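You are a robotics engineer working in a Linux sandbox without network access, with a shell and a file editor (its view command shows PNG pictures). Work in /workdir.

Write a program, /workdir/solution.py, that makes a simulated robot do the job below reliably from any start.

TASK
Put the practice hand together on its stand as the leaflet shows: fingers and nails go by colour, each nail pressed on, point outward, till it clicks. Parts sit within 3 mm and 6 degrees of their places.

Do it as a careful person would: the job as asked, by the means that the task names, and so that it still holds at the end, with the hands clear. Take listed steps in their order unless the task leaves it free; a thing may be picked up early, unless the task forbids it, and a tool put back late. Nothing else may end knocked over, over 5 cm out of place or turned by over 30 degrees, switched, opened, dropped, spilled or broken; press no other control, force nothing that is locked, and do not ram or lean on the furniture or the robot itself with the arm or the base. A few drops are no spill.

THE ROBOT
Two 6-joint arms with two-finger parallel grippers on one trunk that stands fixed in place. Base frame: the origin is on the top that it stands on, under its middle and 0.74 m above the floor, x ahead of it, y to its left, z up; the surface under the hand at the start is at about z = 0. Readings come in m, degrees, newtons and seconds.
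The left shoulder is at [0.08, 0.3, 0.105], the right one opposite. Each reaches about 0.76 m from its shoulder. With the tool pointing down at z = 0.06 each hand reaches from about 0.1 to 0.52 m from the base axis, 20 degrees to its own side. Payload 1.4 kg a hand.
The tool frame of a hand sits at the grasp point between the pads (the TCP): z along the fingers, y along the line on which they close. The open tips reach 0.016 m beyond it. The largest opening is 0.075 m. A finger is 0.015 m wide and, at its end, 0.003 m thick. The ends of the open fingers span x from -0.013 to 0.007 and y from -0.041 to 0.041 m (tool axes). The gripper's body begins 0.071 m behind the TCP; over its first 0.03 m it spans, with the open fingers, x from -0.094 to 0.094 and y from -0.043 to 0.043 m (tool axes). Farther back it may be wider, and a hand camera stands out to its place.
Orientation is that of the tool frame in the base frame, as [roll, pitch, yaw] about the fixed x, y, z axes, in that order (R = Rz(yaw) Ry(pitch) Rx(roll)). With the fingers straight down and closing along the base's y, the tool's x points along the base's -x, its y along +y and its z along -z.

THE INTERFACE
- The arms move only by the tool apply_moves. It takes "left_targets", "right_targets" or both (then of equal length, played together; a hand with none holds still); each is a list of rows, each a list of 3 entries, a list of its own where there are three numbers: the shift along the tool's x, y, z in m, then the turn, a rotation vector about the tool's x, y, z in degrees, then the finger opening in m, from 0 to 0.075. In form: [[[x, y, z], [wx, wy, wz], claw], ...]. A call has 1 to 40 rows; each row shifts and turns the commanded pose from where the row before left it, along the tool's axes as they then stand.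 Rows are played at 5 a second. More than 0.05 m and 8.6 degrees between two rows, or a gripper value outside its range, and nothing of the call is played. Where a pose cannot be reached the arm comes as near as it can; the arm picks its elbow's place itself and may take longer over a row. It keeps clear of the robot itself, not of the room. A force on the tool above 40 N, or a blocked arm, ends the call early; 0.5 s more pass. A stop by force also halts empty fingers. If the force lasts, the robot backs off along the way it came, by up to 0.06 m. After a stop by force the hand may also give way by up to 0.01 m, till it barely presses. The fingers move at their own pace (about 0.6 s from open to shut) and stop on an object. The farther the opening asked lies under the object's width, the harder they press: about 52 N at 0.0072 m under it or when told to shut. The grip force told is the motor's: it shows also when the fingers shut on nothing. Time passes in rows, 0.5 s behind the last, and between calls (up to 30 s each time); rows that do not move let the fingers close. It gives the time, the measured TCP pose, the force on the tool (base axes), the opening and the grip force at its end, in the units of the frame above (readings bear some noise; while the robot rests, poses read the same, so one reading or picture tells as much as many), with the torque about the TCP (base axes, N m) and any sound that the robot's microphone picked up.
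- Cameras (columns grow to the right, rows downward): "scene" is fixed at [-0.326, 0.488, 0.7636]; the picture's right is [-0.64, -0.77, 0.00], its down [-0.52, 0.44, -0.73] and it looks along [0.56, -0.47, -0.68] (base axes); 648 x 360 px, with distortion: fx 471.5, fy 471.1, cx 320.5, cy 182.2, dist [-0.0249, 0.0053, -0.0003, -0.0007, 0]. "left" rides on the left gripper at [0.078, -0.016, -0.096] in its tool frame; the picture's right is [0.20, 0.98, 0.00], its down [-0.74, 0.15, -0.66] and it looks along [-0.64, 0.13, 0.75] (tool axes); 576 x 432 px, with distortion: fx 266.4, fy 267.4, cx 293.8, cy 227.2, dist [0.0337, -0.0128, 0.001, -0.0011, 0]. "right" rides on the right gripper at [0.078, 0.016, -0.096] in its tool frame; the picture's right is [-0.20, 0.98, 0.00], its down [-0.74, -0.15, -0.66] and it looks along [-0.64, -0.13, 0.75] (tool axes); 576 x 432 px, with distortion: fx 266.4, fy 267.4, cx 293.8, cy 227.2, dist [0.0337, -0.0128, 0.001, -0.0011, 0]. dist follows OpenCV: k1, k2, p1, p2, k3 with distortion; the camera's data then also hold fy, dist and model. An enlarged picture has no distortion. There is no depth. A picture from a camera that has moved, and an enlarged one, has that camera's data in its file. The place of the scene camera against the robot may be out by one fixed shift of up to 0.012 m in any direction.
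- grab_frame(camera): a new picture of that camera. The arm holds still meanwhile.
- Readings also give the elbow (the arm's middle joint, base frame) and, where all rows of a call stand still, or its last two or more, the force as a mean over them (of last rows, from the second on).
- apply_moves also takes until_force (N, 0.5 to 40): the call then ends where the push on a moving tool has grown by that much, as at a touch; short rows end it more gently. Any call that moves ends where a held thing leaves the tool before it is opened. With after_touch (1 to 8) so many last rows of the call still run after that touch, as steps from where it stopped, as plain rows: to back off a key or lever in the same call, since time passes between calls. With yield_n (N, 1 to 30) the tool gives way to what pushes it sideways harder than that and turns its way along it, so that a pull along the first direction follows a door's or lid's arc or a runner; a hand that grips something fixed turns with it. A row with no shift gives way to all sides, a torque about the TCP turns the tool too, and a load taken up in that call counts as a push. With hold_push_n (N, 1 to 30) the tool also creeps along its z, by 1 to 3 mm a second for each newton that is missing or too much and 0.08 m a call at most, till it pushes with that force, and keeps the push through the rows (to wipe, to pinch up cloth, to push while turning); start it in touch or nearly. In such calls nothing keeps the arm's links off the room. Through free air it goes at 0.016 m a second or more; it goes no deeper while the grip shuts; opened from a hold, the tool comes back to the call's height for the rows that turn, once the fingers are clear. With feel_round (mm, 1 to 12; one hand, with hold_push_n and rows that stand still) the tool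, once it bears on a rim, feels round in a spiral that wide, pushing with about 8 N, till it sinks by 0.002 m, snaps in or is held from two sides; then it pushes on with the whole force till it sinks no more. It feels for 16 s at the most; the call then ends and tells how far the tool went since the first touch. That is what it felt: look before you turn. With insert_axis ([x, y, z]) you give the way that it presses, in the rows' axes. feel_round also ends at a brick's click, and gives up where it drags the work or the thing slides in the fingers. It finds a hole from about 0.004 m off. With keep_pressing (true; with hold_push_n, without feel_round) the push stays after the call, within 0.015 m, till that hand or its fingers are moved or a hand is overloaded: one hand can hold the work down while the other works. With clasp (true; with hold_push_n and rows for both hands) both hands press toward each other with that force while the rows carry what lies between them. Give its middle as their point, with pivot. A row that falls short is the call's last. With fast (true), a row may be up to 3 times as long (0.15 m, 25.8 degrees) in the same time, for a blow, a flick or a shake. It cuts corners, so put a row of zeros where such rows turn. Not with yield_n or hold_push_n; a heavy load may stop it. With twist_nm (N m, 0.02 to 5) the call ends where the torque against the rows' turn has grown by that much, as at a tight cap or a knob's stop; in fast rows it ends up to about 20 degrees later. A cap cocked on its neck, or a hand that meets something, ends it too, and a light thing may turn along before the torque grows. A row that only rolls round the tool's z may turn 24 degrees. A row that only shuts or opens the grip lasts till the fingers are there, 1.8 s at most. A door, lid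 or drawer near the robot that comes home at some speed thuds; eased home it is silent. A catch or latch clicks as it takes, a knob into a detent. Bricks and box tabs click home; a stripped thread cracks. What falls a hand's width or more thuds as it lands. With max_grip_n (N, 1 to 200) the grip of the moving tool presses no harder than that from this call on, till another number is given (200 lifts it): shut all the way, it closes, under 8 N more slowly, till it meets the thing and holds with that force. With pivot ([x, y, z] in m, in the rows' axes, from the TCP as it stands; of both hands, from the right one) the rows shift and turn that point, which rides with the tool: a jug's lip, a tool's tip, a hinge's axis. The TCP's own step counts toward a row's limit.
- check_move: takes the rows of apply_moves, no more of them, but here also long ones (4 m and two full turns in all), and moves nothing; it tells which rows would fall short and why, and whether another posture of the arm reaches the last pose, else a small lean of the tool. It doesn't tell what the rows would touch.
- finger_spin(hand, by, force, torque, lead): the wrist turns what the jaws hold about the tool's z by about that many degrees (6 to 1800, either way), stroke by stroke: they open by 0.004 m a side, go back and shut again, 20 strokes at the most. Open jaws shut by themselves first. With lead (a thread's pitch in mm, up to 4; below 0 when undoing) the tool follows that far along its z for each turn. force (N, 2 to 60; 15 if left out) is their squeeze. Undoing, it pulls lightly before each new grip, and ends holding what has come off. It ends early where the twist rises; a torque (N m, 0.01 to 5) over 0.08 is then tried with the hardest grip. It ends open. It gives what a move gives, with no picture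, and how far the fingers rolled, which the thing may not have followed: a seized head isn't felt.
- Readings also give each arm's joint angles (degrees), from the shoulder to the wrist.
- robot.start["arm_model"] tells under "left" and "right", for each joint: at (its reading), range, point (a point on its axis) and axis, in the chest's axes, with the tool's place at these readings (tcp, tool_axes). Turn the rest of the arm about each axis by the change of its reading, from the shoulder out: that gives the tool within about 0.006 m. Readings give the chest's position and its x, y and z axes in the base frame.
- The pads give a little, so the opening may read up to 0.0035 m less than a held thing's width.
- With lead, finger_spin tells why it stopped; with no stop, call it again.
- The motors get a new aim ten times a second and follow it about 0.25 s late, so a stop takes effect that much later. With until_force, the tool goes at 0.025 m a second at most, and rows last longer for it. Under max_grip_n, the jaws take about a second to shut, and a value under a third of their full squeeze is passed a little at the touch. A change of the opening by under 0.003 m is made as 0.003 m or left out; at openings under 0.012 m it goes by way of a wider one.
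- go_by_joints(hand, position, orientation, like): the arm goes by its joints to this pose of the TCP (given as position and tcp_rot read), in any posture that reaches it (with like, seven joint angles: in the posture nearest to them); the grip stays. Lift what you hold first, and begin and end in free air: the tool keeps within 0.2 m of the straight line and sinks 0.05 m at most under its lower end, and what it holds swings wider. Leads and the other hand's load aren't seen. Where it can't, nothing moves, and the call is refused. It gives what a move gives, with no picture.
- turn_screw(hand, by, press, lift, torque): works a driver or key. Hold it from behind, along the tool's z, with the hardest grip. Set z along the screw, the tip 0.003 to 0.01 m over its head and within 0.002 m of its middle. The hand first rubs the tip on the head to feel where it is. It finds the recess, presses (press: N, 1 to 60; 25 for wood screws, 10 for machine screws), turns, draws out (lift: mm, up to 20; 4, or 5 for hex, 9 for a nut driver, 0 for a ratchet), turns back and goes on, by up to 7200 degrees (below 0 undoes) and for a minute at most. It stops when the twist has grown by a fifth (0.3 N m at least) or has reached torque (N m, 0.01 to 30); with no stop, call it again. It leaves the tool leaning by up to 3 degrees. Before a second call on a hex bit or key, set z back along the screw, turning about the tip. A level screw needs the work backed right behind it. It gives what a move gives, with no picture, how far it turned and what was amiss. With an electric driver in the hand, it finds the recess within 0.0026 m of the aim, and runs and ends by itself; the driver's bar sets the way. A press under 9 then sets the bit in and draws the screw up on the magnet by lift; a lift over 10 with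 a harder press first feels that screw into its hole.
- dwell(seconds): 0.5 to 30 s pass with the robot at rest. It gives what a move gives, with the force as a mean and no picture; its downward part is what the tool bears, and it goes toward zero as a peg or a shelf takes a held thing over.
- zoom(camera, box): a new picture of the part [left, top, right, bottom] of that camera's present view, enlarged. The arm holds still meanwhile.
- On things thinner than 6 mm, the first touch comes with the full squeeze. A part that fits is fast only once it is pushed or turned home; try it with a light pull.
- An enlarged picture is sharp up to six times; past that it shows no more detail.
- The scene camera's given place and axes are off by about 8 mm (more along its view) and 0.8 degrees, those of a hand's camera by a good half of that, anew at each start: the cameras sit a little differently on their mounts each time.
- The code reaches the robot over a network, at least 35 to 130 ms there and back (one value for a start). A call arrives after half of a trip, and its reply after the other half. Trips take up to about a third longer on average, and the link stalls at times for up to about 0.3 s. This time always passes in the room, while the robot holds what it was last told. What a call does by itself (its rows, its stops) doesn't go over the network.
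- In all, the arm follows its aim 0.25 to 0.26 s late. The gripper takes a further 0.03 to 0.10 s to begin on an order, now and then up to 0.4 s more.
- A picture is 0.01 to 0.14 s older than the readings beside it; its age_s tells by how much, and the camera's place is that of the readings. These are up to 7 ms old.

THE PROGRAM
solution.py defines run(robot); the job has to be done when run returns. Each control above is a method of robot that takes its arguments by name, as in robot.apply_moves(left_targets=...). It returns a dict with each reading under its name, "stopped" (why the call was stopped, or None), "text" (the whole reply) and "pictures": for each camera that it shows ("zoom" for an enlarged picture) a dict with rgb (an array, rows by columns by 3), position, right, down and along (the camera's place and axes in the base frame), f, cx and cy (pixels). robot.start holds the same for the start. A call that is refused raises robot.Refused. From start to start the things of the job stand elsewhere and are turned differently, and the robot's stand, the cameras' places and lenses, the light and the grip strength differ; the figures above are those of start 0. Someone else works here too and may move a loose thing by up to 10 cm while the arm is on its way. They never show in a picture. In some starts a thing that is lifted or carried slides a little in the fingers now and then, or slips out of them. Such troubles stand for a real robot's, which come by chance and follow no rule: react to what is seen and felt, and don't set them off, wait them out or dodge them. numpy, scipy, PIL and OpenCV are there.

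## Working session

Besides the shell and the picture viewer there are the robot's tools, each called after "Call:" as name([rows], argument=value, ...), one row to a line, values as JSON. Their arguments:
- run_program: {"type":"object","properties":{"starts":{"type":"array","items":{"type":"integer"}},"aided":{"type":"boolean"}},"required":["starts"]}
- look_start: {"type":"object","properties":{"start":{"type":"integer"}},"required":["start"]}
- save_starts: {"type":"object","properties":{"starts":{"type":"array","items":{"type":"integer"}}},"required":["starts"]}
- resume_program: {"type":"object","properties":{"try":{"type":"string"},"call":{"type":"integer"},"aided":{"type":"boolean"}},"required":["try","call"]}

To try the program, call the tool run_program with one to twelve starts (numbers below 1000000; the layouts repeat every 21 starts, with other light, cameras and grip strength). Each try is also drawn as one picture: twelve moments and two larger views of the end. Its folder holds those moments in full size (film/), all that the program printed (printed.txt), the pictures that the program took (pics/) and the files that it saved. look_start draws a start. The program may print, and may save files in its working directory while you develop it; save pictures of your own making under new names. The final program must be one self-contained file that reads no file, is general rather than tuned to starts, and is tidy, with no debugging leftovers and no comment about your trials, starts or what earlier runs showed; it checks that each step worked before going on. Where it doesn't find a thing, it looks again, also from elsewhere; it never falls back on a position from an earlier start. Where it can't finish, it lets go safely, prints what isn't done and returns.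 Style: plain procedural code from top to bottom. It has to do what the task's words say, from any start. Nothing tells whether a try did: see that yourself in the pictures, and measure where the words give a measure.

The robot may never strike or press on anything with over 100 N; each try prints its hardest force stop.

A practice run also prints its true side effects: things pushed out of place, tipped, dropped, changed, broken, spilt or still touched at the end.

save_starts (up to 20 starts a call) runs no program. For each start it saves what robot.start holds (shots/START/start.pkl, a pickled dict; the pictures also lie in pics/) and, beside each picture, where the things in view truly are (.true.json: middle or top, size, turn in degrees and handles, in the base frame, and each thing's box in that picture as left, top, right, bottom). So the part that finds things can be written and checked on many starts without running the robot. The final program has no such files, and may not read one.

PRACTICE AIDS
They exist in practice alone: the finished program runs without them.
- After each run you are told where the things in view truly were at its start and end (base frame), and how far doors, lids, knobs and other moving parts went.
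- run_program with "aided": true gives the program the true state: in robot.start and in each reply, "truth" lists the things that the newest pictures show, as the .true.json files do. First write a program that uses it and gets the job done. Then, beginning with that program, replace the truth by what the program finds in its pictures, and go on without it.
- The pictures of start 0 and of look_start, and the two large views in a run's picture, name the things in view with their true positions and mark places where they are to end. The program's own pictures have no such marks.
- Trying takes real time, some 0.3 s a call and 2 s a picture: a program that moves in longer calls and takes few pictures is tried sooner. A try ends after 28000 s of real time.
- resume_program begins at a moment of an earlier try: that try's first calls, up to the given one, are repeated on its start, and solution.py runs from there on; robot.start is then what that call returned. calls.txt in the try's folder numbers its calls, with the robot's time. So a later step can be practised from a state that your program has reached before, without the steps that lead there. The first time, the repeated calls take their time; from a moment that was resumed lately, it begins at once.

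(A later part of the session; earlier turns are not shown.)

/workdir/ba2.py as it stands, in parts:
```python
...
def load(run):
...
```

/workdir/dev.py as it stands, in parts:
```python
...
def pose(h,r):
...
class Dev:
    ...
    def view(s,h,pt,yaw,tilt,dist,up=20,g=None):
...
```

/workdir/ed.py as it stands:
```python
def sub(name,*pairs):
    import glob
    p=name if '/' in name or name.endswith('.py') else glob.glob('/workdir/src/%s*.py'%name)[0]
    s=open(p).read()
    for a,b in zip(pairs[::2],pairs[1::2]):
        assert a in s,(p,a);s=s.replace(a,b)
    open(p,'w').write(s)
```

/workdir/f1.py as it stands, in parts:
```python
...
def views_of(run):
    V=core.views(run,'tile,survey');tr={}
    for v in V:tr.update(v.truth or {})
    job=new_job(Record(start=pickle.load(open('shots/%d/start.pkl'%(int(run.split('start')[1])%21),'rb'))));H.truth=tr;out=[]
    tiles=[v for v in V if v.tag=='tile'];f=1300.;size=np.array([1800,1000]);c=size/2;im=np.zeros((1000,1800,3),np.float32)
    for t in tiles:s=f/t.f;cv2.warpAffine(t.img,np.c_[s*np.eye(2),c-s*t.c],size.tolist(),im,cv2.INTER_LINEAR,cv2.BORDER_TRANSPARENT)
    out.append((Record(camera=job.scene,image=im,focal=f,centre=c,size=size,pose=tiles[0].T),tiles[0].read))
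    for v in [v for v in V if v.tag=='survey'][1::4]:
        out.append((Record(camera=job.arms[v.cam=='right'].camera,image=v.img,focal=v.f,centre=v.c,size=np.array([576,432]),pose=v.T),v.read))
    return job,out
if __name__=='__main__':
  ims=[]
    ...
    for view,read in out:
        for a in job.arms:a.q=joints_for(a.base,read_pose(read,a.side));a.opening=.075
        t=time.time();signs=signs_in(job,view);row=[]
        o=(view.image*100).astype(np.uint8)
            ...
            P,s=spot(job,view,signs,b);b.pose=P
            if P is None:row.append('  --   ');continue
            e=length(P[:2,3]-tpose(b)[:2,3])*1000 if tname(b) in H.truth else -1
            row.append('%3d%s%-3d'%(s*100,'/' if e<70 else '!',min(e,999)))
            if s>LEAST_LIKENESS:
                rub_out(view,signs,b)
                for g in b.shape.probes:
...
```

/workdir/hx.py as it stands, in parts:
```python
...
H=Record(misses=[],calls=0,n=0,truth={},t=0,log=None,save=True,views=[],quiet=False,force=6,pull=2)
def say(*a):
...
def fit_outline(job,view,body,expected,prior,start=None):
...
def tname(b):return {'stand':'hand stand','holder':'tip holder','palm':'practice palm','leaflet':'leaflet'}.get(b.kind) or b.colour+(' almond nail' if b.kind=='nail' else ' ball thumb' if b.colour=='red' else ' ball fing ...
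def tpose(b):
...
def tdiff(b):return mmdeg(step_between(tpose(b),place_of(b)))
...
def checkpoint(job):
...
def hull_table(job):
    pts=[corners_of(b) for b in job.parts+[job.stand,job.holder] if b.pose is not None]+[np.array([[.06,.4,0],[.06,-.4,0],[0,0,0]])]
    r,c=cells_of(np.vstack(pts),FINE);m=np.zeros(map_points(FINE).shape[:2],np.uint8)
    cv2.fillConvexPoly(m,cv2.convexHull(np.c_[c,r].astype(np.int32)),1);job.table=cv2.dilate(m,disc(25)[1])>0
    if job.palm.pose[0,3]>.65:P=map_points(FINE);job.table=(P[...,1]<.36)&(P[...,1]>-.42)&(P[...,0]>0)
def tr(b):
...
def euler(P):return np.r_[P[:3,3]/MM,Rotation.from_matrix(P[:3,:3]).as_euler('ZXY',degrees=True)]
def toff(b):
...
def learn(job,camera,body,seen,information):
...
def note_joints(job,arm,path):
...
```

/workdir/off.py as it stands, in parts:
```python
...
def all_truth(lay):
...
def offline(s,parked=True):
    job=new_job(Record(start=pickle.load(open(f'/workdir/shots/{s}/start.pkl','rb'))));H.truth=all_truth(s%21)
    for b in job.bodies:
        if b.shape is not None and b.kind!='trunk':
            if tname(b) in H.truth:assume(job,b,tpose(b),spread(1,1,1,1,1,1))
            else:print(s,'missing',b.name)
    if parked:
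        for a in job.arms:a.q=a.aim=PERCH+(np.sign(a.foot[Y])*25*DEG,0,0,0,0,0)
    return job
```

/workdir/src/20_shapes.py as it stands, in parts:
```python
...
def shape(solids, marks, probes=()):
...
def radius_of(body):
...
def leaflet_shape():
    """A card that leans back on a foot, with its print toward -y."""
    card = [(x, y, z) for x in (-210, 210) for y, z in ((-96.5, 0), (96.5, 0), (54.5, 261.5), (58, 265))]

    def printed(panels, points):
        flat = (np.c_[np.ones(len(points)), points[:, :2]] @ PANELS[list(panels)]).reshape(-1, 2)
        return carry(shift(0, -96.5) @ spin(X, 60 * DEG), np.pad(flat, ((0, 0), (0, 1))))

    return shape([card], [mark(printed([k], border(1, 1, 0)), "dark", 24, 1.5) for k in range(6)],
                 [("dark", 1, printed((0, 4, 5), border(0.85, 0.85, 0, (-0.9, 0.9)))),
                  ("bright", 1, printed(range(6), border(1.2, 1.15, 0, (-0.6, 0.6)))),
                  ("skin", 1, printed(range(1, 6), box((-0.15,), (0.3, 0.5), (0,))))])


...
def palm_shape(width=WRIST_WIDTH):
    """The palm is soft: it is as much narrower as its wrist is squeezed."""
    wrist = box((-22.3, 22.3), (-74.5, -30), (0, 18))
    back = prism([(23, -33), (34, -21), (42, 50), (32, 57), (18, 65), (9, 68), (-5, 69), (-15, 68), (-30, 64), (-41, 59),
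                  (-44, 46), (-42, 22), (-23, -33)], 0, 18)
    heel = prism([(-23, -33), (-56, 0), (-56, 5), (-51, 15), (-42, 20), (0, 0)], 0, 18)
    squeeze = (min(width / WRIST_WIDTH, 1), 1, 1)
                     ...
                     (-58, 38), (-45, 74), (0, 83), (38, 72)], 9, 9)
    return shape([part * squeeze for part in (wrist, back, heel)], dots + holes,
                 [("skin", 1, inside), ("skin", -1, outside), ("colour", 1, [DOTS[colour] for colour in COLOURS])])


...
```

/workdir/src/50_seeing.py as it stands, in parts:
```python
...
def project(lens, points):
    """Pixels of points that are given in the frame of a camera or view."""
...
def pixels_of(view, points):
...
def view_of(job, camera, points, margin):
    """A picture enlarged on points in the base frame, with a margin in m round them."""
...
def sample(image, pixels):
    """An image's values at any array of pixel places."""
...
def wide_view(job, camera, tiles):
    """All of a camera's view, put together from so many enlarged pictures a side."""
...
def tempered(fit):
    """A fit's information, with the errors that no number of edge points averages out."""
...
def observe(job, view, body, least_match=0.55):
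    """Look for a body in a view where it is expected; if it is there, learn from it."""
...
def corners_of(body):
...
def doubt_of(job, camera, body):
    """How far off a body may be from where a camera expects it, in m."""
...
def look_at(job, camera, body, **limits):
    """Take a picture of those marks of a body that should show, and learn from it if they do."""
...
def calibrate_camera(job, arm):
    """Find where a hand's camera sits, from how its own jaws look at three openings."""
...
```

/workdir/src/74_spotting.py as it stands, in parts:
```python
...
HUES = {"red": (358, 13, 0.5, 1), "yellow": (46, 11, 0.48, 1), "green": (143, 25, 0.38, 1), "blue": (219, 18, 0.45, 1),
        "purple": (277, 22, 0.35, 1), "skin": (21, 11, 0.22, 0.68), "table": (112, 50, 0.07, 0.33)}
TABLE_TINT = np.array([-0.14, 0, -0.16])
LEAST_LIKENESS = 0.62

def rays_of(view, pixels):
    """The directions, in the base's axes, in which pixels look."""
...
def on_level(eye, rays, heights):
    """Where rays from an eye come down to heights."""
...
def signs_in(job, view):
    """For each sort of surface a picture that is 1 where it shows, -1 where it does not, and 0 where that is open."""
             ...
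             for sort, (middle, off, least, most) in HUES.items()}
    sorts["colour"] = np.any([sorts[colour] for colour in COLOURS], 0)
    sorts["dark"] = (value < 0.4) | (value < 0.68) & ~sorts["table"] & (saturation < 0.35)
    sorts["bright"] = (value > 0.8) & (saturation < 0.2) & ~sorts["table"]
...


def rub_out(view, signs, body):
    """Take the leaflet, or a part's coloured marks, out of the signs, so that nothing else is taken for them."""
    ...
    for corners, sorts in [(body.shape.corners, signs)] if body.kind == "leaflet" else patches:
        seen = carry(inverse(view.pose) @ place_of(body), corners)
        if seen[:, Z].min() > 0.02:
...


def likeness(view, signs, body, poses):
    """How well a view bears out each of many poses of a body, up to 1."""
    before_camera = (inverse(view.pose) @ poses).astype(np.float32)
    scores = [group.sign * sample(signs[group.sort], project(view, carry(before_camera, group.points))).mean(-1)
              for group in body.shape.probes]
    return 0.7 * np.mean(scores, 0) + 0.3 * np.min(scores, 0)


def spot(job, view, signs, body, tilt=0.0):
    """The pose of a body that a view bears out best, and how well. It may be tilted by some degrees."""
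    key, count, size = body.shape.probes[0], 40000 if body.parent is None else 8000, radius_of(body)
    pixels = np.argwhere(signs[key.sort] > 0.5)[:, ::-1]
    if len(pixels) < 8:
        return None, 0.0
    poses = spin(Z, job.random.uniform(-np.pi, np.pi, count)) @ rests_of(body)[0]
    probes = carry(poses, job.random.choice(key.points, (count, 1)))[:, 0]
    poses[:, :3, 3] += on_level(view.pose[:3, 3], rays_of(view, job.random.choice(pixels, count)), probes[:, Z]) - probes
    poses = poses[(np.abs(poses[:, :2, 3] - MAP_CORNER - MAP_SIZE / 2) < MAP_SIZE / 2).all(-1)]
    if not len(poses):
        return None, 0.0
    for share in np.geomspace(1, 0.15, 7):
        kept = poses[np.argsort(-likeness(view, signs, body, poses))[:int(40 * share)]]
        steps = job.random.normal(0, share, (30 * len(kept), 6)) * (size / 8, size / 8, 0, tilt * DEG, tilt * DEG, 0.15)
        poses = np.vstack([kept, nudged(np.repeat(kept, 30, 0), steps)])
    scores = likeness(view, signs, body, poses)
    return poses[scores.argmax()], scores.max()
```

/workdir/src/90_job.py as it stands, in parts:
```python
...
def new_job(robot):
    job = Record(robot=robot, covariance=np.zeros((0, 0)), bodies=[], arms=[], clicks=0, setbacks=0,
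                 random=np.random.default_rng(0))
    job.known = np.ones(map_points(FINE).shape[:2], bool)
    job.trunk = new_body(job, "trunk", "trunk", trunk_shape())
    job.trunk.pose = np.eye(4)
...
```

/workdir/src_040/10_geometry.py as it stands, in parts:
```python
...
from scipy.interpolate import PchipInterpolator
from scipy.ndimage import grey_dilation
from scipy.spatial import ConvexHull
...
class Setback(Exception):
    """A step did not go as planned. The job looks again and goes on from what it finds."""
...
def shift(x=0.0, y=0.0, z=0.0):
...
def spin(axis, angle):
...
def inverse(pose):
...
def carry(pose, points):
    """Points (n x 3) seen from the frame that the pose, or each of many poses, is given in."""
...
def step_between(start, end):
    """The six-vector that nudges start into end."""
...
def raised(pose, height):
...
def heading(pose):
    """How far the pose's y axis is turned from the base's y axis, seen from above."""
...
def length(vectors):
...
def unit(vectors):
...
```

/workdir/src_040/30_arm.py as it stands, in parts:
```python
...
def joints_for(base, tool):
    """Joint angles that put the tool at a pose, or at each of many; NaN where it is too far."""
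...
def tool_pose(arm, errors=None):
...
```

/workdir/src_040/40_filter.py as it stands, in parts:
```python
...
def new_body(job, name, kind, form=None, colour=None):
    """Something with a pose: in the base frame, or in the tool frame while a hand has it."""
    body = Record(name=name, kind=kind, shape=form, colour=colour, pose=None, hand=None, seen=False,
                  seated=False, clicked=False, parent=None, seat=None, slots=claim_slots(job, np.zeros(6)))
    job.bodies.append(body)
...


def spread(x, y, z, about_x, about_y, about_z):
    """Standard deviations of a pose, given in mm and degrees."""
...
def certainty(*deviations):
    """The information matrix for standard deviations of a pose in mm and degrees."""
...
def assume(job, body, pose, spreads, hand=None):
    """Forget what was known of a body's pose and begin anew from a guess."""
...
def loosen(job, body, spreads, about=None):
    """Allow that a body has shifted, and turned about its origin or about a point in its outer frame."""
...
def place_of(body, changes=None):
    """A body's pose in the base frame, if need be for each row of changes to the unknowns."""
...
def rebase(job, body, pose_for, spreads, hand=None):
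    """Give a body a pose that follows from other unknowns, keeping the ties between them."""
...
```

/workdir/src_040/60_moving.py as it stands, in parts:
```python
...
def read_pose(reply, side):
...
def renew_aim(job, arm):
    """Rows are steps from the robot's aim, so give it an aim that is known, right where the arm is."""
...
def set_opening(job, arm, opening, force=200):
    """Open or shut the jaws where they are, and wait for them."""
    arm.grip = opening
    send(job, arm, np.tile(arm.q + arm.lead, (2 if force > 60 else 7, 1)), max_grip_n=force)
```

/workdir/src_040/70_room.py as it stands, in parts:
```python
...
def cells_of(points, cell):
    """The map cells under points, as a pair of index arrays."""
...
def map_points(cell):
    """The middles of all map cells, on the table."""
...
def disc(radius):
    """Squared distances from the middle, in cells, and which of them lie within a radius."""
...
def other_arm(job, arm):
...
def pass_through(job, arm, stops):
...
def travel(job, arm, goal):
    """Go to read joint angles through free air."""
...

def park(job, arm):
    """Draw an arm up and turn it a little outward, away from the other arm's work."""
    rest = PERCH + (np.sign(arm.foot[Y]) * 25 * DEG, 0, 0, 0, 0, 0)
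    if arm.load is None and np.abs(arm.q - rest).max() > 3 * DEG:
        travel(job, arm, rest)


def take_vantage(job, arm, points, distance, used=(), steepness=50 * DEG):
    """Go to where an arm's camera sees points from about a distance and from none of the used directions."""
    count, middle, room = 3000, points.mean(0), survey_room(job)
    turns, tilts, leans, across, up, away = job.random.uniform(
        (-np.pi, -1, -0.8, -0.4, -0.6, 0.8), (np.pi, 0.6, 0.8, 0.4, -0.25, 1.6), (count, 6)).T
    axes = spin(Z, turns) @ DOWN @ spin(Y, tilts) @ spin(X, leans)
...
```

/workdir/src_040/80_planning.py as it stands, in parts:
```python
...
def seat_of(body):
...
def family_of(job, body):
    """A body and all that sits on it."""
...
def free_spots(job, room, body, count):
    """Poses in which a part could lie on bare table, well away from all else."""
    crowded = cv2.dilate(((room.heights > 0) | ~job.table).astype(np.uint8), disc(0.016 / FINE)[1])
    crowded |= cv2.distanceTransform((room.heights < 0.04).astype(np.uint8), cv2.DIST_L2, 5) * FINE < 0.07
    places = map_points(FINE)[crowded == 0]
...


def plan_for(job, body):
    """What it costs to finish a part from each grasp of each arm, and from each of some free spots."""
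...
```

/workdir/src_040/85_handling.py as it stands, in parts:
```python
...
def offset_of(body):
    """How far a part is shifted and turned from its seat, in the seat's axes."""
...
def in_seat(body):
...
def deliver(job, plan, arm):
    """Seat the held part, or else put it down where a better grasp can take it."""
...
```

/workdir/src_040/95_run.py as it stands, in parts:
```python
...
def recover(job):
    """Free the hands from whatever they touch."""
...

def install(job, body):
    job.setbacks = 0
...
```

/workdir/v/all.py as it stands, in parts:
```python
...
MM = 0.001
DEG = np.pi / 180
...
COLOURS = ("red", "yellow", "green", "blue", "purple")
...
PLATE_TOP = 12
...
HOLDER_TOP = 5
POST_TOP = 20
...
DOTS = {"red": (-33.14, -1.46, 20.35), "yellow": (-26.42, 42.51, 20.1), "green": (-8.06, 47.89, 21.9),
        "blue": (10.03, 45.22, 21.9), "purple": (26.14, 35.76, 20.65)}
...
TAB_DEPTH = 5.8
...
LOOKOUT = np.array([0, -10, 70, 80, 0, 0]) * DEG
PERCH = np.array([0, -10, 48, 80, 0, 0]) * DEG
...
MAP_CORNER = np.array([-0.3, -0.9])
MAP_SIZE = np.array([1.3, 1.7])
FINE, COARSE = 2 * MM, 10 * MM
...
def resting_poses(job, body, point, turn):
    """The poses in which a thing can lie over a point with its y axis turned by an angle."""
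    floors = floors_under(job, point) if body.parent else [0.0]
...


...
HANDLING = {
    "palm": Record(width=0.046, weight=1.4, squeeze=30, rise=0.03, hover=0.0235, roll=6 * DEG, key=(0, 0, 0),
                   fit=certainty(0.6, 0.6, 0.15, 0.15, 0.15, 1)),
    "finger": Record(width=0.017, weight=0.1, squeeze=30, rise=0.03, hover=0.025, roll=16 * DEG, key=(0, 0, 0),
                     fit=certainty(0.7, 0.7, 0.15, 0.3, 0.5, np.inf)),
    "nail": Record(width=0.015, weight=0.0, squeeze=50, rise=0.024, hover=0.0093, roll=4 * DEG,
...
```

View /workdir/v/a.png

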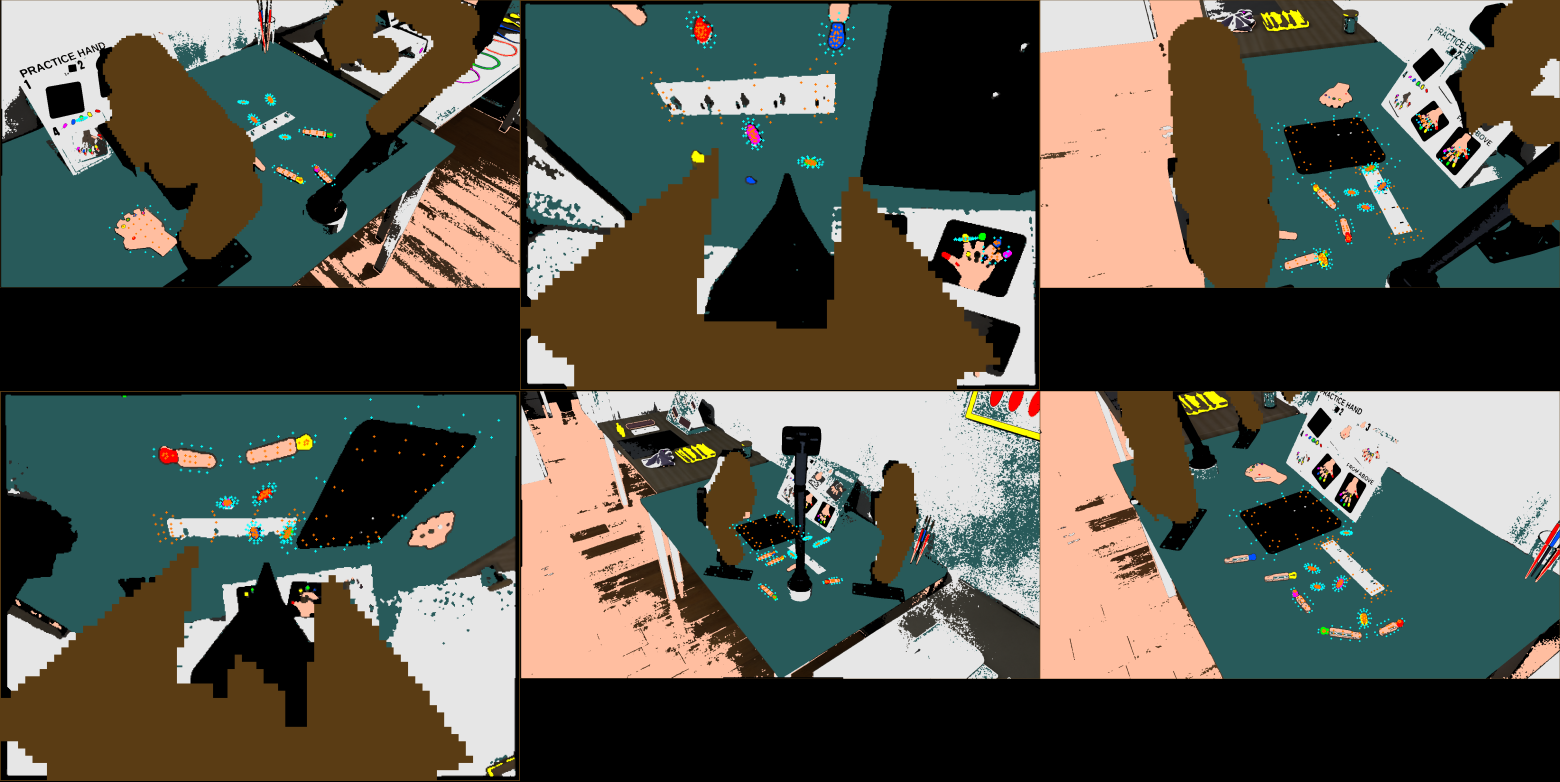

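```bash
cd /workdir && python3 - <<'E'
from ed import sub
sub('20','''(-0.6, 0.6)))),
                  ("skin", 1, printed(range(1, 6), box((-0.15,), (0.3, 0.5), (0,))))])''','''(-0.6, 0.6))))])''')
sub('74','''    scores = [group.sign * sample(signs[group.sort], project(view, carry(before_camera, group.points))).mean(-1)
              for group in body.shape.probes]
''','''    groups = [group.sign * sample(signs[group.sort], project(view, carry(before_camera, group.points)))
              for group in body.shape.probes]
    scores = [group.mean(-1) / np.maximum((group != 0).mean(-1), 0.7) for group in groups]
''',
'''    key, count, size = body.shape.probes[0], 40000 if body.parent is None else 8000, radius_of(body)
    pixels = np.argwhere(signs[key.sort] > 0.5)[:, ::-1]
    if len(pixels) < 8:
        return None, 0.0
''','''    key, size = body.shape.probes[0], radius_of(body)
    _, blobs, stats, _ = cv2.connectedComponentsWithStats((signs[key.sort] > 0.5).astype(np.uint8))
    if not blobs.any():
        return None, 0.0
    count, chances = int(4e5 * size), np.maximum(stats[blobs[blobs > 0], cv2.CC_STAT_AREA], 100) ** -0.8
    pixels = job.random.choice(np.argwhere(blobs)[:, ::-1], count, p=chances / chances.sum())
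''','job.random.choice(pixels, count))','pixels)',"LEAST_LIKENESS = 0.62","LEAST_LIKENESS = 0.7")
sub('f1.py',"a.opening=.075","a.opening=max(read[a.side+'_opening'],0)",
"            if P is None:row.append","            if b.kind=='leaflet' and s<LEAST_LIKENESS:b.pose=tpose(b);rub_out(view,signs,b)\n            if P is None:row.append")
E
python3 f1.py 0 2 4 9 13 20
```

```text
0 s  49/14   65!999  85/16   99/16   60!999  99/15   99/15    1!234  99/12   87/18   98/15   43!316  83/14   98/15  2.0s
0 l  25!954  65/33   78/40   41!519  45!639  90/29   67/57   97/33   95/34   64!457  78!72   81/42   55!217  83/49  1.2s
0 l  56/15   84/17   88/22   19!578  -6!403  -6!406   --     99/19    0!286  82/25   83/49    --     51/38   91/29  1.4s
0 l  74/22   70/30   82/32   17!306  26!399  -6!397  30!320  53/15    0!289  87/22   89/42   86/21   98!233  94/26  1.2s
0 r  27!384  87/22   33!619  23!393  95/23   56/10   97/8     --     93/9     --     90!369  42!320   --      --    1.1s
0 r  41/25   51!499  75/9    26!309   --     91/10   99/5    -6!252  60/10    --     79/15   72/9    90/12   97/11  1.3s
2 s  96/7    99/10   70/5    20!659  99/6    99/7    76/7     2!301   0!231  93/7    95/7    90/14   97/6    97/8   1.7s
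2 l  42!150  82/27   71/24   15!941  99/15   99/18   -1!332  -4!331  -8!256  89/18   42!217  86/47   84/30   85/16  1.2s
2 l  49/47   90/15   70/26   19!512  -6!146  99/10    0!310  94/11    0!248  96/10   38!205  93/29   97/19   97/9   1.3s
2 l  49/42   96/17   55/29   23!492  25!143  99/9    -6!306  78/15    --     95/11    2!279  93/22   98/15    --    1.3s
2 r  22/13   85/5    66/14   24!640  99/1    97/10   45!563  89/18   72/6    92/3    62!565  89/14   96/5    99/1   1.4s
4 s  79/26   99/32   69/41   99/16   94/50   99/36   84/55   99/30   84/38   84/31   90/57   80/42   89/51   80/53  1.8s
4 l  55/19   89/18   70/18   17!398  94/20   99/10   10!310  97/7    99/16   88/10   93/14   90/20   63/25   97/15  1.2s
4 l  31!866  86/10   72/15   23!343  97/11   99/9    13!315  82/9     --     91/6    50!196  96/14   92/17    --    1.3s
4 l  41/6    96/4    58/7    33!472  34!114  97/14    6!311  99/13    --     94/14   63!200  99/14   56!230   --    1.4s
4 r  15!432  52/47   55/46   28!502  96/21   94/24   99/20   92/33   96/18    --     96/13    --     76/26   88/16  1.2s
4 r   6!423  86/33   65/24   33!566  26!121  99/17    7!334  99/21    --     92/25   71!207  99/25   47!236   --    1.1s
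9 s  32!526  78/42   67/29   32!849  99/25   99/36   99/26   97/39   29!242  76/39    --     90/32   89/33   80/35  1.5s
9 l  92/13   46!552  88/12   24!454  94/18   42/6    14!262   5!211  99/11   91/10   98!156  94/11   94/13   93/15  1.4s
9 l  24!833  78/12   87/9    24/46    6!287   --     34!261   5!218  -6!210  85/8     --     96/8    93/11   96/13  1.3s
9 l  67/11   71/6    50!282   --      0!290   --      --     11!194  -6!214  77/4     --      --     93/9    91/8   1.2s
9 r  14!638  89/14   91/16   15!878  99/19   99/15   33!258  99/14   99/15   46!308  94/18   95/15   42!225   --    1.4s
9 r  49/12   45!526  69/15   23!530  95/22    2!151   --      --     97/24    --     83/22    --      --      --    1.1s
13 s  96/45   99/27   99/19   32!959  91/21   58/25   69/12   61/22   76/24   96/18   89/18   91!338  94/15   96/16  1.9s
13 l  45!287  56!452  57!541  23!517   --      --      --    -16!461  -1!615   --      --      --     -7!604   0!618 1.1s
13 r  67/35   82/19   67!71   59/3    70!92   97/43   21!725  82/28   14!619  80/39   61!72   78/38   94/49   65/51  1.3s
13 r  26/52   47!537  21!590  68/15   30!732  36!536  29!735   --      --     52!489  61!999  40!468   --      --    1.3s
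20 s  90/20   99/13   90/16   30!480  97/23   99/6    99/19   99/7    97/13   85/13   83/7    88/6    94/9    99/12  1.8s
20 l  95/18   90/20   54/36   33!581  -8!194  83/20  -17!354  97/14   79/29   50/30    --     29/28   72/25   59/28  1.5s
20 l  30/6    88/14   78/14   61/7    70/13    --     -3!335  20!209  34/14   77/13    --     74/19   96/12   94/13  1.7s
20 l  60/6    85/8    85/11   20/53   82/9     --     -1!336   --     23/10   76/11    --     86/17    --     99/11  1.1s
20 r  28!518  78/8    51/18   21!198  31!166  99/10    --     98/6    95/19   83/10   79/20    --     92/11   94/14  1.6s
20 r  27!773  48/5    81/15   25!344  32!164  99/5     --     75/3    96/21   90/8    93/23    --     85/6    96/13  2.0s
```

```bash
cd /workdir && python3 - <<'E'
from ed import sub
sub('20','''("colour", 1, [DOTS[colour] for colour in COLOURS])''','''("skin", -1, list(DOTS.values()))''')
sub('74','''    sorts["colour"] = np.any([sorts[colour] for colour in COLOURS], 0)
''','','"skin": (21, 11, 0.22, 0.68)','"skin": (21, 12, 0.17, 0.68)',
'''def rub_out(view, signs, body):''','''def rub_out(view, signs, body, pose):''','inverse(view.pose) @ place_of(body), corners','inverse(view.pose) @ pose, corners',
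'''def likeness(view, signs, body, poses):
    """How well a view bears out each of many poses of a body, up to 1."""
''','''def likeness(view, signs, probes, poses):
    """How well a view bears out some groups of probes at each of many poses, from -1 to 1."""
''',
'''    groups = [group.sign * sample(signs[group.sort], project(view, carry(before_camera, group.points)))
              for group in body.shape.probes]
''','''    groups = [group.sign * sample(signs[group.sort], project(view, carry(before_camera, group.points))) for group in probes]
''',
'''    key, size = body.shape.probes[0], radius_of(body)
    _, blobs, stats, _ = cv2.connectedComponentsWithStats((signs[key.sort] > 0.5).astype(np.uint8))
''','''    probes, size = body.shape.probes, radius_of(body)
    _, blobs, stats, _ = cv2.connectedComponentsWithStats((signs[probes[0].sort] > 0.5).astype(np.uint8))
''',
'''    probes = carry(poses, job.random.choice(key.points, (count, 1)))[:, 0]
    poses[:, :3, 3] += on_level(view.pose[:3, 3], rays_of(view, pixels), probes[:, Z]) - probes
    poses = poses[(np.abs(poses[:, :2, 3] - MAP_CORNER - MAP_SIZE / 2) < MAP_SIZE / 2).all(-1)]
''','''    points = carry(poses, job.random.choice(probes[0].points, (count, 1)))[:, 0]
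    poses[:, :3, 3] += on_level(view.pose[:3, 3], rays_of(view, pixels), points[:, Z]) - points
    poses = poses[job.table[cells_of(poses[:, :3, 3], FINE)]]
''',
'''        kept = poses[np.argsort(-likeness(view, signs, body, poses))[:int(40 * share)]]
''','''        scores = likeness(view, signs, probes[:2] if share > 0.6 else probes, poses)
        kept = poses[np.argsort(-scores)[:int(40 * share)]]
''','scores = likeness(view, signs, body, poses)','scores = likeness(view, signs, probes, poses)')
open('src/74_spotting.py','a').write('''

def hull_map(points, margin):
    """Which fine cells lie within a margin of the convex hull of points."""
    inside = np.zeros(map_points(FINE).shape[:2], np.uint8)
    cv2.fillConvexPoly(inside, cv2.convexHull(np.stack(cells_of(points, FINE)[::-1], -1)), 1)
    return cv2.distanceTransform(1 - inside, cv2.DIST_L2, 5) * FINE <= margin


def map_table(job, view, signs):
    """Widen the table, as far as it is known, by the green that a view shows from not too flat an angle."""
    points = map_points(FINE)
    green = (sample(signs["table"], pixels_of(view, points)) > 0.9) & (unit(view.pose[:3, 3] - points)[..., Z] > 0.4)
    green &= np.min([length(points - arm.foot) for arm in job.arms], 0) < 0.9
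    green = cv2.morphologyEx(green.astype(np.uint8), cv2.MORPH_OPEN, disc(8)[1], borderValue=0) > 0
    job.table = hull_map(points[green | job.table], 0)
    job.table[[0, -1]] = job.table[:, [0, -1]] = False


def map_free_space(job):
    """Once the leaflet is found, nothing else that is tall is taken to stand among the parts or close round them."""
    feet = np.array([arm.foot for arm in job.arms])
    low = [corners_of(body) for body in job.things if body is not job.leaflet and body.pose is not None]
    job.known = hull_map(feet, 0.12)
    if low and job.leaflet.pose is not None:
        job.known = hull_map(np.vstack(low), 0.2) | hull_map(np.vstack(low + [feet]), 0.12)
''')
sub('40','seen=False,\n','seen=False, likeness=0.0,\n')
sub('90','''    job.known = np.ones(map_points(FINE).shape[:2], bool)
''','','''    return job
''','''    job.things = [job.leaflet, job.stand, job.holder] + job.parts
    job.table = hull_map(np.array([arm.foot for arm in job.arms]), 0.03)
    map_free_space(job)
    return job
''')
sub('80','''((room.heights > 0) | ~job.table).astype(np.uint8), disc(0.016 / FINE)[1])
''','''(room.heights > 0).astype(np.uint8), disc(0.016 / FINE)[1])
    crowded |= cv2.distanceTransform(job.table.astype(np.uint8), cv2.DIST_L2, 5) * FINE < 0.05
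''')
sub('f1.py',"signs=signs_in(job,view);","signs=signs_in(job,view);map_table(job,view,signs);","b.pose=tpose(b);rub_out(view,signs,b)","rub_out(view,signs,b,tpose(b))","            if s>LEAST_LIKENESS:\n                rub_out(view,signs,b)","            if s>.4:rub_out(view,signs,b,P)\n            if s>LEAST_LIKENESS:")
sub('hx.py',"m,disc(25)[1])>0\n","m,disc(25)[1])>0;job.known[:]=True\n")
sub('off.py',"H.truth=all_truth(s%21)\n","H.truth=all_truth(s%21);job.known[:]=True\n")
E
python3 f1.py 0 4 9 13 108 416 | awk '$2=="s" || NR%3==0'
```

```text
0 s  49/14   41/29   85/17   99/16   44!907  99/15   99/15    1!234  99/12   87/18   98/15   41!318  83/14   98/16  1.5s
0 l  56/15   84/19   88/22   51!377  -6!403  -6!406   --     99/19    0!286  82/25   83/49    --     51/38   91/29  1.5s
0 r  41/26   51!499  75/9    55!326   --     97/9    99/5    -6!252  73/8     --     79/16   72/9    90/12   97/11  1.4s
4 s  78/25   99/32   69/41   99/15   94/50   99/36   85/56   99/30   84/38   84/31   90/57   80/42   89/51   81/53  1.5s
4 l  12!122  86/10   72/15   74/6    97/11   99/8    11!320  82/9     --     91/6    49!192  96/14   92/17    --    1.4s
4 r   9!341  86/33   65/24   74!476  26!121  99/16   15!334  99/20    --     92/25   71!208  99/25   49!237   --    0.8s
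9 s  38/59   78/42   67/29   74!831  99/25   99/37   99/27   97/39   28!242  76/40    --     90/32   89/33   80/35  1.2s
9 l  27!278  78/12   87/9    60/45    6!286   --     31!261   6!218  -6!211  85/8     --     96/8    93/11   96/13  1.3s
9 r  49/12   45!525  69/15   50!579  93/21    4!151   --      --     97/24    --     83/22    --      --      --    1.1s
13 s  96/44   99/28   99/19   89/35   93/21   60/26   70/13   63/22   80/23   96/18   89/18   82/20   94/15   96/16  1.3s
13 r  67/37   82/19   67!70   79/18   69!90   98/43   11!725  87/29   13!619  80/39   61!73   78/38   94/49   65/51  1.1s
108 s  98/8   100/15   92/13   99/5    66/12   99/8     8!463  99/8    95/8    93/20   96/20   98/18   89/15   95/17  1.3s
108 l  54!111  64/54   41!314  79/33   17!665  12!329   5!450  70!91    --     59!142  60!160  75!124   --      --    1.1s
108 r  38!169  87/11   56/45   54/23   33!242   --     16!475   --      --     89/11    --     93/8     --      --    1.1s
416 s  32/14   99/9    87/10   93/8    98/10   98/9    99/10   99/8    97/10   94/20   95/10   96/8    97/7    94/7   1.3s
416 l   5!450  57/6    22!216  98/14    --      --      --      --      --      --      --      --      --      --    0.6s
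416 r  11!255  98/14   45/69   81/65   34!144   --      --      2!357   --     91/16    --      --     89/15    --    1.2s
```

```bash
cd /workdir && cat > src/75_finding.py <<'E'


# ---------------------------------------------------------------- finding things

NAIL_AT_REST = shift(z=5.9 * MM) @ spin(X, -24 * DEG)


def rests_of(body):
    """The ways in which a thing can lie on a level top, the usual one first."""
    rolls = {"nail": ((42, 5), (170, 6.2)), "finger": ((85, 8.6), (145, 14.5))}.get(body.kind, ())
    rolled = [shift(z=height * MM) @ spin(Y, side * roll * DEG) for roll, height in rolls for side in (-1, 1)]
    return [NAIL_AT_REST, shift(z=TAB_DEPTH * MM)] + rolled if body.kind == "nail" else [np.eye(4)] + rolled


def floors_under(job, point):
    """The heights of the level tops that a part round a point may lie on."""
    floors = [0.0]
    for body, height in ((job.stand, PLATE_TOP), (job.holder, HOLDER_TOP)):
        if body.pose is not None:
            outside = (np.abs(carry(inverse(body.pose), [point])[0]) - body.shape.corners.max(0))[:2].max()
            floors = floors * bool(outside > -0.015) + [height * MM] * bool(outside < 0.015)
    return floors


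def resting_poses(job, body, point, turn):
    """The poses in which a thing can lie over a point with its y axis turned by an angle."""
    floors = floors_under(job, point) if body.parent else [0.0]
    rests = [raised(rest, floor) for floor in floors for rest in rests_of(body)]
    if body.kind == "nail" and HOLDER_TOP * MM in floors:
        rests.append(shift(z=POST_TOP * MM))
    return shift(*point[:2]) @ spin(Z, turn) @ np.array(rests)


def settle(job, body):
    """Take in that a thing which was seen in its seat, or lying as usual on a top, is borne by it."""
    if body.seated:
        learn(job, body.parent, body, body.seat, HANDLING[body.kind].fit)
        return
    rests = resting_poses(job, body, body.pose[:3, 3], heading(body.pose))
    misses = length((step_between(body.pose, rests) / spread(1, 1, 4, *[13 if body.kind == "nail" else 4] * 2, 1))[:, 2:5])
    rest = rests[misses.argmin()]
    if misses.min() < 1:
        tilt = 5 if body.kind == "nail" or rest[Z, Z] < 0.9 else 0.2
        learn(job, job.trunk, body, rest, certainty(np.inf, np.inf, 0.2 + tilt / 10, tilt, tilt, np.inf))


def guesses_at(job, view, body, pose):
    """The ways in which a thing can lie so as to show where it was spotted."""
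    turns = heading(pose) + np.pi * np.arange(2 if body.kind in ("stand", "holder", "nail") else 1)
    if body is job.stand and job.palm.seated:
        turns = turns[np.cos(turns - heading(body.pose)) > 0]
    poses = np.vstack([resting_poses(job, body, pose[:3, 3], turn) for turn in turns])
    middle, *others = carry(np.vstack([[pose], poses]), body.shape.probes[0].points).mean(1)
    sight = middle - view.pose[:3, 3]
    poses[:, :3, 3] += middle - others + np.outer((others - middle)[:, Z] / min(sight[Z], -0.03), sight)
    return [Record(pose=pose, score=0.0, fit=None) for pose in poses]


def try_guesses(job, view, body, guesses, spreads):
    """Fit each guess at a body's pose to a view, add the fit's quality to its score, and put the best first."""
    for guess in guesses:
        expected, deviations = inverse(view.pose) @ guess.pose, view.pose[:3, :3].T * spreads.reshape(2, 1, 3)
        prior = block_diag(*(deviations @ np.swapaxes(deviations, 1, 2)))
        guess.fit = fit_outline(job, view, body, expected, prior)
        if guess.fit:
            guess.pose = view.pose @ guess.fit.pose
            guess.score += guess.fit.quality - 0.005 * guess.fit.surprise ** 2
    guesses.sort(key=lambda guess: -guess.score)
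    fit = guesses[0].fit
    return bool(fit) and fit.match > 0.55 and fit.count > 0.22 * sum(part.count for part in body.shape.marks)


def adopt(job, view, body, guess, spreads):
    """Take a fitted guess for a thing's pose. What sits on the thing is taken to have gone along with it."""
    assume(job, body, guess.pose, spreads)
    if body.parent is None:
        body.pose = resting_poses(job, body, guess.pose[:3, 3], heading(guess.pose))[0]
    learn(job, view.camera, body, guess.fit.seen, tempered(guess.fit))
    view.pose = place_of(view.camera)
    for part in family_of(job, body)[1:]:
        if length(offset_of(part)[:3]) > 4 * MM:
            rebase(job, part, lambda changes: place_of(part.parent, changes) @ part.seat, spread(1, 1, 0.3, 1, 1, 3))
            part.seen = False


def glimpse(job, view, signs, body):
    """Look all over a wide view for a thing, and note where it lies if it shows better than it did before."""
    pose, score = spot(job, view, signs, body)
    if score > max(0.7 if body.kind == "nail" else 0.3, body.likeness - 0.1):
        guesses = guesses_at(job, view, body, pose)
        found = try_guesses(job, view, body, guesses, spread(3, 3, 0.5, 1, 1, 4) * (1 + 5 * radius_of(body)))
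        say('glimpse', body.name, '%.2f' % score, found, guesses[0].fit and '%.2f %d' % (guesses[0].fit.match, guesses[0].fit.count), euler(guesses[0].pose))
        if found:
            adopt(job, view, body, guesses[0], spread(50, 50, 3, 3, 3, 10) if body.parent else spread(50, 50, 0.3, 0.3, 0.3, 10))
            body.likeness = score
    if score > 0.4:
        rub_out(view, signs, body, pose)


def survey(job, view):
    """Learn from the things that a wide view shows where they were expected, and look all over it for the others."""
    signs = signs_in(job, view)
    map_table(job, view, signs)
    for body in job.things:
        if body.hand:
            continue
        sure = body.seen or body.likeness and body.kind != "nail"
        if not (sure and observe(job, view, body)):
            if body.pose is not None and likeness(view, signs, body.shape.probes[:1], body.pose) < -0.5:
                body.seen, body.likeness = False, 0.0
            if not body.seen and (not body.seated or body is job.palm):
                glimpse(job, view, signs, body)
        if body.pose is not None:
            rub_out(view, signs, body, body.pose)
    map_free_space(job)


def go_to_look(job, points, distance, used, steepness):
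    """Bring the better placed hand's camera to look at points from a new side. A hand with a load is preferred."""
    def cost(arm):
        away = length(points.mean(0) - arm.foot)
        return abs(away - 0.35) + 0.2 * tool_pose(arm)[Z, 3] - (arm.load is not None)

    for arm in sorted(job.arms, key=cost):
        park(job, other_arm(job, arm))
        direction = take_vantage(job, arm, points, distance, used, steepness)
        if direction is not None:
            used.append(direction)
            return arm.camera
    raise Setback("neither hand can look there")


def examine(job, body):
    """Go near where a thing is thought to be, and see how it lies: a nail, or a doubtful thing, from two sides."""
    used, guesses, size = [], [Record(pose=body.pose, score=0.03, fit=None)], radius_of(body)
    if body.parent and body.parent.pose is not None and length(offset_of(body)[:3]) < 0.03:
        guesses.append(Record(pose=seat_of(body), score=0.03, fit=None))
    for attempt in range(3):
        camera = go_to_look(job, carry(guesses[0].pose, body.shape.corners), 0.17 + size, used, (42 if size < 0.02 else 55) * DEG)
        if attempt == 0:
            view = view_of(job, camera, corners_of(body), 0.02 + 2 * doubt_of(job, camera, body))
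            signs = signs_in(job, view)
            for other in job.things:
                if other is not body and other.pose is not None:
                    rub_out(view, signs, other, place_of(other))
            pose, score = spot(job, view, signs, body, 6 * (body.kind == "palm"))
            if score > 0.4:
                guesses += guesses_at(job, view, body, pose) + [Record(pose=pose, score=0.0, fit=None)]
            elif not body.seated:
                return False
        if attempt or body.kind == "nail":
            view = view_of(job, camera, carry(guesses[-1 if attempt == 0 else 0].pose, body.shape.corners), 0.012)
        tilt = 0.5 if body.parent is None else 4 if attempt else 7
        found = try_guesses(job, view, body, guesses, spread(2, 2, tilt / 3, tilt, tilt, 3 + tilt / 2))
        say('examine', body.name, found, [round(g.score, 2) for g in guesses[:4]], euler(guesses[0].pose), tr(body))
        if found and (attempt or body.kind != "nail" and guesses[0].fit.match > 0.75):
            adopt(job, view, body, guesses[0], spread(5, 5, 3, 4, 4, 5) if body.parent else spread(10, 10, 0.3, 0.3, 0.3, 5))
            body.seen, body.likeness, body.seated = True, 1.0, in_seat(body)
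            settle(job, body)
            return True
    return False


def search(job, last_place):
    """Survey one wide view after another: round the last known place, from the scene camera, and from all over."""
    places, used = map_points(0.05).reshape(-1, 3), []
    reach = np.min([length(places - arm.foot) for arm in job.arms], 0)
    places = places[(reach < 0.65) & (reach > 0.12) & (places[:, X] > 0.05)]
    promise = np.exp(-length(places - (places.mean(0) if last_place is None else last_place)) / 0.25)
    for turn in range(10):
        if turn % 5 == (last_place is not None):
            for arm in job.arms:
                park(job, arm)
            survey(job, wide_view(job, job.scene, 3))
        else:
            target = places[(promise * (job.table[cells_of(places, FINE)] + 0.1)).argmax()]
            promise *= 1 - 0.9 * np.exp(-(length(places - target) / 0.2) ** 2)
            try:
                camera = go_to_look(job, target[None], 0.33 if job.known[cells_of(target, FINE)] else 0.5, used, 65 * DEG)
            except Setback:
                continue
            survey(job, wide_view(job, camera, 2))
        yield


def find(job, body):
    """See a thing from near, searching for it if it is not where it was."""
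    if body.likeness and examine(job, body):
        return
    if body.seated:
        body.parent.seen = False
        find(job, body.parent)
        if examine(job, body):
            return
    body.likeness, body.seated = 0.0, False
    for _ in search(job, None if body.pose is None else body.pose[:3, 3]):
        if body.likeness and examine(job, body):
            return
        body.likeness = 0.0
    raise Setback(f"the {body.name} is nowhere to be seen")
E
cat >> src/95_run.py <<'E'
E
python3 - <<'E'
from ed import sub
sub('10','from scipy.ndimage','from scipy.linalg import block_diag\nfrom scipy.ndimage')
sub('74','LEAST_LIKENESS = 0.7\n','')
sub('70','(-np.pi, -1, -0.8, -0.4, -0.6, 0.8), (np.pi, 0.6, 0.8, 0.4, -0.25, 1.6)','(-np.pi, -1.2, -1.1, -0.4, -0.6, 0.8), (np.pi, 0.6, 1.1, 0.4, -0.25, 1.6)','count, middle, room = 3000,','count, middle, room = 5000,')
s=open('src/95_run.py').read()
s=s[:s.index('def install')]+'''def persist(job, step, subject, tries):
    """Repeat a step until it reports that it is done, freeing the hands after each setback."""
    job.setbacks, troubled = 0, False
    for _ in range(tries):
        try:
            if troubled:
                troubled = False
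                recover(job)
            if step(job, subject):
                return True
        except (Setback, job.robot.Refused) as setback:
            print(f"Setback: {setback}.")
            say('SETBACK', setback)
            job.setbacks, troubled = job.setbacks + 1, True
    return False


def wake(job, arm):
    """Draw an arm in without swinging it, find where its camera sits, and lift it above all that may stand about."""
    renew_aim(job, arm)
    pass_through(job, arm, [np.r_[arm.q[0], LOOKOUT[1:]]])
    calibrate_camera(job, arm)
    pass_through(job, arm, [np.r_[arm.q[0], PERCH[1:]], parking(arm)])
    return True


def take_stock(job, things):
    """Look about until all things have been glimpsed. The leaflet is the one that the arms must know of."""
    return any(all(body.pose is not None for body in things) for _ in search(job, None)) or job.leaflet.pose is not None


def learn_arm(job, arm):
    """Learn an arm's errors by looking at the same things in several postures, first from afar."""
    landmarks = [body for body in [job.stand, job.palm] + job.fingers if body.pose is not None]
    nearest = sorted(landmarks, key=lambda body: abs(length(body.pose[:3, 3] - arm.foot) - 0.33))[:3]
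    used = []
    park(job, other_arm(job, arm))
    for body, distance in zip(nearest + nearest, (0.33, 0.26, 0.22, 0.22, 0.22)):
        direction = take_vantage(job, arm, corners_of(body), distance, used)
        if direction is not None:
            used.append(direction)
            survey(job, wide_view(job, arm.camera, 1))
            look_at(job, arm.camera, body)
    return True


def check_hand(job, parts):
    """Look over the parts on the stand from two sides. What does not show in its place counts as unseen."""
    used, unseen = [], list(parts)
    for body in parts:
        loosen(job, body, spread(0.5, 0.5, 0.5, 0.5, 0.5, 1.5))
    for _ in range(2):
        camera = go_to_look(job, np.vstack([corners_of(body) for body in parts]), 0.22, used, 55 * DEG)
        for body in parts:
            if look_at(job, camera, body):
                unseen = [each for each in unseen if each is not body]
    for body in unseen:
        body.seen = False
    return True


def clear_away(job, arm):
    if arm.load is not None:
        plan = plan_for(job, arm.load)
        arm.misses = np.inf
        deliver(job, plan, arm)
    park(job, arm)
    return True


def assemble(job):
    """Put each part in its place in the leaflet's order. Returns those that are."""
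    done = []
    for body in job.parts:
        if body is job.palm or any(body.parent is each for each in done):
            if persist(job, advance, body, 20):
                done.append(body)
                say('DONE', body.name, toff(body))
            else:
                say('FAILED', body.name, toff(body))
                for arm in job.arms:
                    persist(job, clear_away, arm, 3)
            checkpoint(job)
    return done


def run(robot):
    job, done = new_job(robot), []
    if all(persist(job, wake, arm, 3) for arm in job.arms) and persist(job, take_stock, job.things, 2):
        for arm in job.arms:
            persist(job, learn_arm, arm, 2)
        checkpoint(job)
        for _ in range(4):
            handled = job.handled
            done = assemble(job)
            if not done or job.handled == handled:
                break
            persist(job, check_hand, done, 2)
    for arm in job.arms:
        persist(job, clear_away, arm, 3)
    missing = [body.name for body in job.parts if not any(body is each for each in done)]
    print("Not in place: " + ", ".join(missing) + "." if missing else "The hand is together.")
'''
open('src/95_run.py','w').write(s)
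sub('70','''def park(job, arm):
    """Draw an arm up and turn it a little outward, away from the other arm's work."""
    rest = PERCH + (np.sign(arm.foot[Y]) * 25 * DEG, 0, 0, 0, 0, 0)
    if arm.load is None and np.abs(arm.q - rest).max() > 3 * DEG:
        travel(job, arm, rest)
''','''def parking(arm):
    """Drawn up and turned a little outward, away from the other arm's work."""
    return PERCH + (np.sign(arm.foot[Y]) * 25 * DEG, 0, 0, 0, 0, 0)


def park(job, arm):
    if arm.load is None and np.abs(arm.q - parking(arm)).max() > 3 * DEG:
        travel(job, arm, parking(arm))
''')
sub('90','setbacks=0,','setbacks=0, handled=0,')
sub('85','''    arm.grip = opening
    come_over''','''    arm.grip, job.handled = opening, job.handled + 1
    come_over''')
E
cat > f2.py <<'E'
"offline: the survey on saved views"
from f1 import *
import hx
H.quiet=True;os.makedirs('v/mock',exist_ok=True);H.log=open('v/mock/f2.txt','w')
for run in sys.argv[1:]:
    job,out=views_of('011_start'+run);rec=pickle.load(open('runs/011_start%s/rec_001.pkl'%run,'rb'))
    job.scene.nominal=job.scene.pose=out[0][0].pose
    for view,read in out[:4]:
        for a in job.arms:note_joints(job,a,joints_for(a.base,read_pose(read,a.side)));a.opening=max(read[a.side+'_opening'],0)
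        view.pose=place_of(view.camera);t=time.time();say('VIEW',run,view.camera.name);survey(job,view)
        f=lambda b:'  --   ' if b.pose is None else '%3d/%-3d'%(min(999,length(tdiff(b)[:2])),abs((heading(b.pose)-heading(tpose(b)))/DEG%360-180).__rsub__(180)) if tname(b) in H.truth else '   ?   '
        print(run,view.camera.name[0],' '.join(f(b) for b in job.things),'%.1fs'%(time.time()-t))
E
python3 f2.py 0 2 4 9 13 20 108 416
```

```text
0 s  17/1     --     31/178  22/0     --     31/1    35/1     --      --     34/1    34/4     --     31/33   29/21  6.1s
0 l  13/1     6/178  11/178   3/0     --     15/2    22/0    11/1    17/7    14/1    21/17   15/9    14/33   20/24  4.2s
0 l  12/0     7/178   7/178   6/0     --     10/1    16/1    10/1    13/6    15/2    22/4    14/9    10/33   15/25  3.1s
0 l   7/0     9/179   6/179   8/0     --     11/0    12/2    10/0    14/5    11/2    14/1    12/73    8/162  10/1   4.4s
2 s   --      6/0     --      8/0     7/0     7/0     7/1     --      --      --      8/167   --      --      --    4.3s
2 l  62/6     5/0    11/178   6/0     3/0     3/0     2/1     --      --      9/153   5/167  25/23   16/10    5/1   5.5s
2 l  30/4     6/0     3/179   9/0     5/0     4/0     5/0     5/0     --      4/0     7/167   4/177   8/0     3/2   5.8s
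2 l  17/2     4/0     1/179   7/0     2/0     2/0     2/1     3/0     --      0/176   3/167   7/2     4/0     2/1   3.9s
4 s  25/0    15/0    23/179  16/0    18/1    17/2    16/0    17/3    16/0    35/96   18/21    --     19/145  19/38  9.2s
4 l   5/0     3/0     7/179   3/0     4/0     5/1     7/0     4/1     5/0     8/33   10/0    12/23    4/145   8/173 4.9s
4 l   0/0     3/0     3/179   2/0     2/0     2/0     4/0     2/0     3/0     2/19    6/0     5/3    10/11    4/173 3.8s
4 l   2/0     1/0     2/179   4/0     1/0     0/0     1/0     1/0     0/0     2/1     2/0     2/6     9/11    2/174 3.5s
9 s   --      --      --      --      --      --      --      --      --      --      --      --      --      --    1.7s
9 l  18/1     --      9/176   --     18/4     --      --      --     11/2    11/2    16/7    14/0    13/1    14/3   5.8s
9 l   2/0     9/0    10/178   --     16/3     --      --      --     13/1     9/2    17/6    12/1    11/1    12/1   5.3s
9 l   6/0    11/0     9/179   --     12/2     --      --      --     11/0    10/11   14/5    12/0     9/7    11/0   2.6s
13 s   8/0     6/0     3/178  11/0     3/1     4/1     2/0     5/0     4/0     6/22    2/0     --      3/168   3/1   8.6s
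13 l   8/0     3/0     5/178   6/0     6/0     4/1     5/0     3/0     4/0     6/22    5/0     --      1/168   4/0   0.8s
13 r   9/0     7/0     9/179   8/0    10/0     9/0    10/0     5/1    10/0    11/23   10/0    11/11    5/11    9/0   2.7s
13 r   6/0     6/0     9/179   5/0    11/0    10/0    12/0     2/1    11/0    11/23   11/0     9/11    7/11   10/0   0.8s
20 s  17/0    16/0    13/179   --     17/1    15/1    12/0    15/1    14/1    16/16   12/2     --     12/154  15/0   7.9s
20 l  11/0    12/0     9/179   --     12/1    10/0     5/1    11/0    11/2    12/16    8/2     --      8/154  11/0   0.9s
20 l   1/0     3/0     2/179   4/0     0/1     4/0     6/1     5/0     1/2     3/16    4/2     --      4/33    2/4   3.9s
20 l   2/0     3/0     3/179   6/0     1/1     5/0     8/1     6/0     2/3     2/8     5/2     --      5/34    1/2   3.0s
108 s   9/0     6/0     --      5/0     --      --      --      --      --      5/0     --      5/0     --      --    3.5s
108 l   5/0     3/0     --      2/0     --      --      --      6/6     --      2/0     --      2/0     --      --    0.8s
108 l   2/0     0/0     --      2/0     --      --      --      8/10    --      1/0     --      1/0     --      --    0.9s
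108 r   1/0     4/0     1/0     5/0     --      3/0     --      8/9     --      2/11    4/148   6/26    3/171   --    3.6s
416 s  15/1    20/0    18/178  21/0    16/0    19/0    17/0    18/0    17/0    16/178  17/1    16/3    16/0    16/1   8.4s
416 l   1/1     6/0     2/179   5/1     3/0     4/0     1/0     2/0     3/0     2/178   1/1     2/2     3/0     2/0   0.7s
416 l   1/0     4/0     2/179   2/0     0/0     1/0     1/0     2/0     1/0     1/178   0/0     0/2     1/0     0/0   0.5s
416 r   0/0     3/0     1/179   1/0     1/0     0/0     1/0     1/0     0/0     0/178   6/18    1/2     2/0     1/0   1.4s
```

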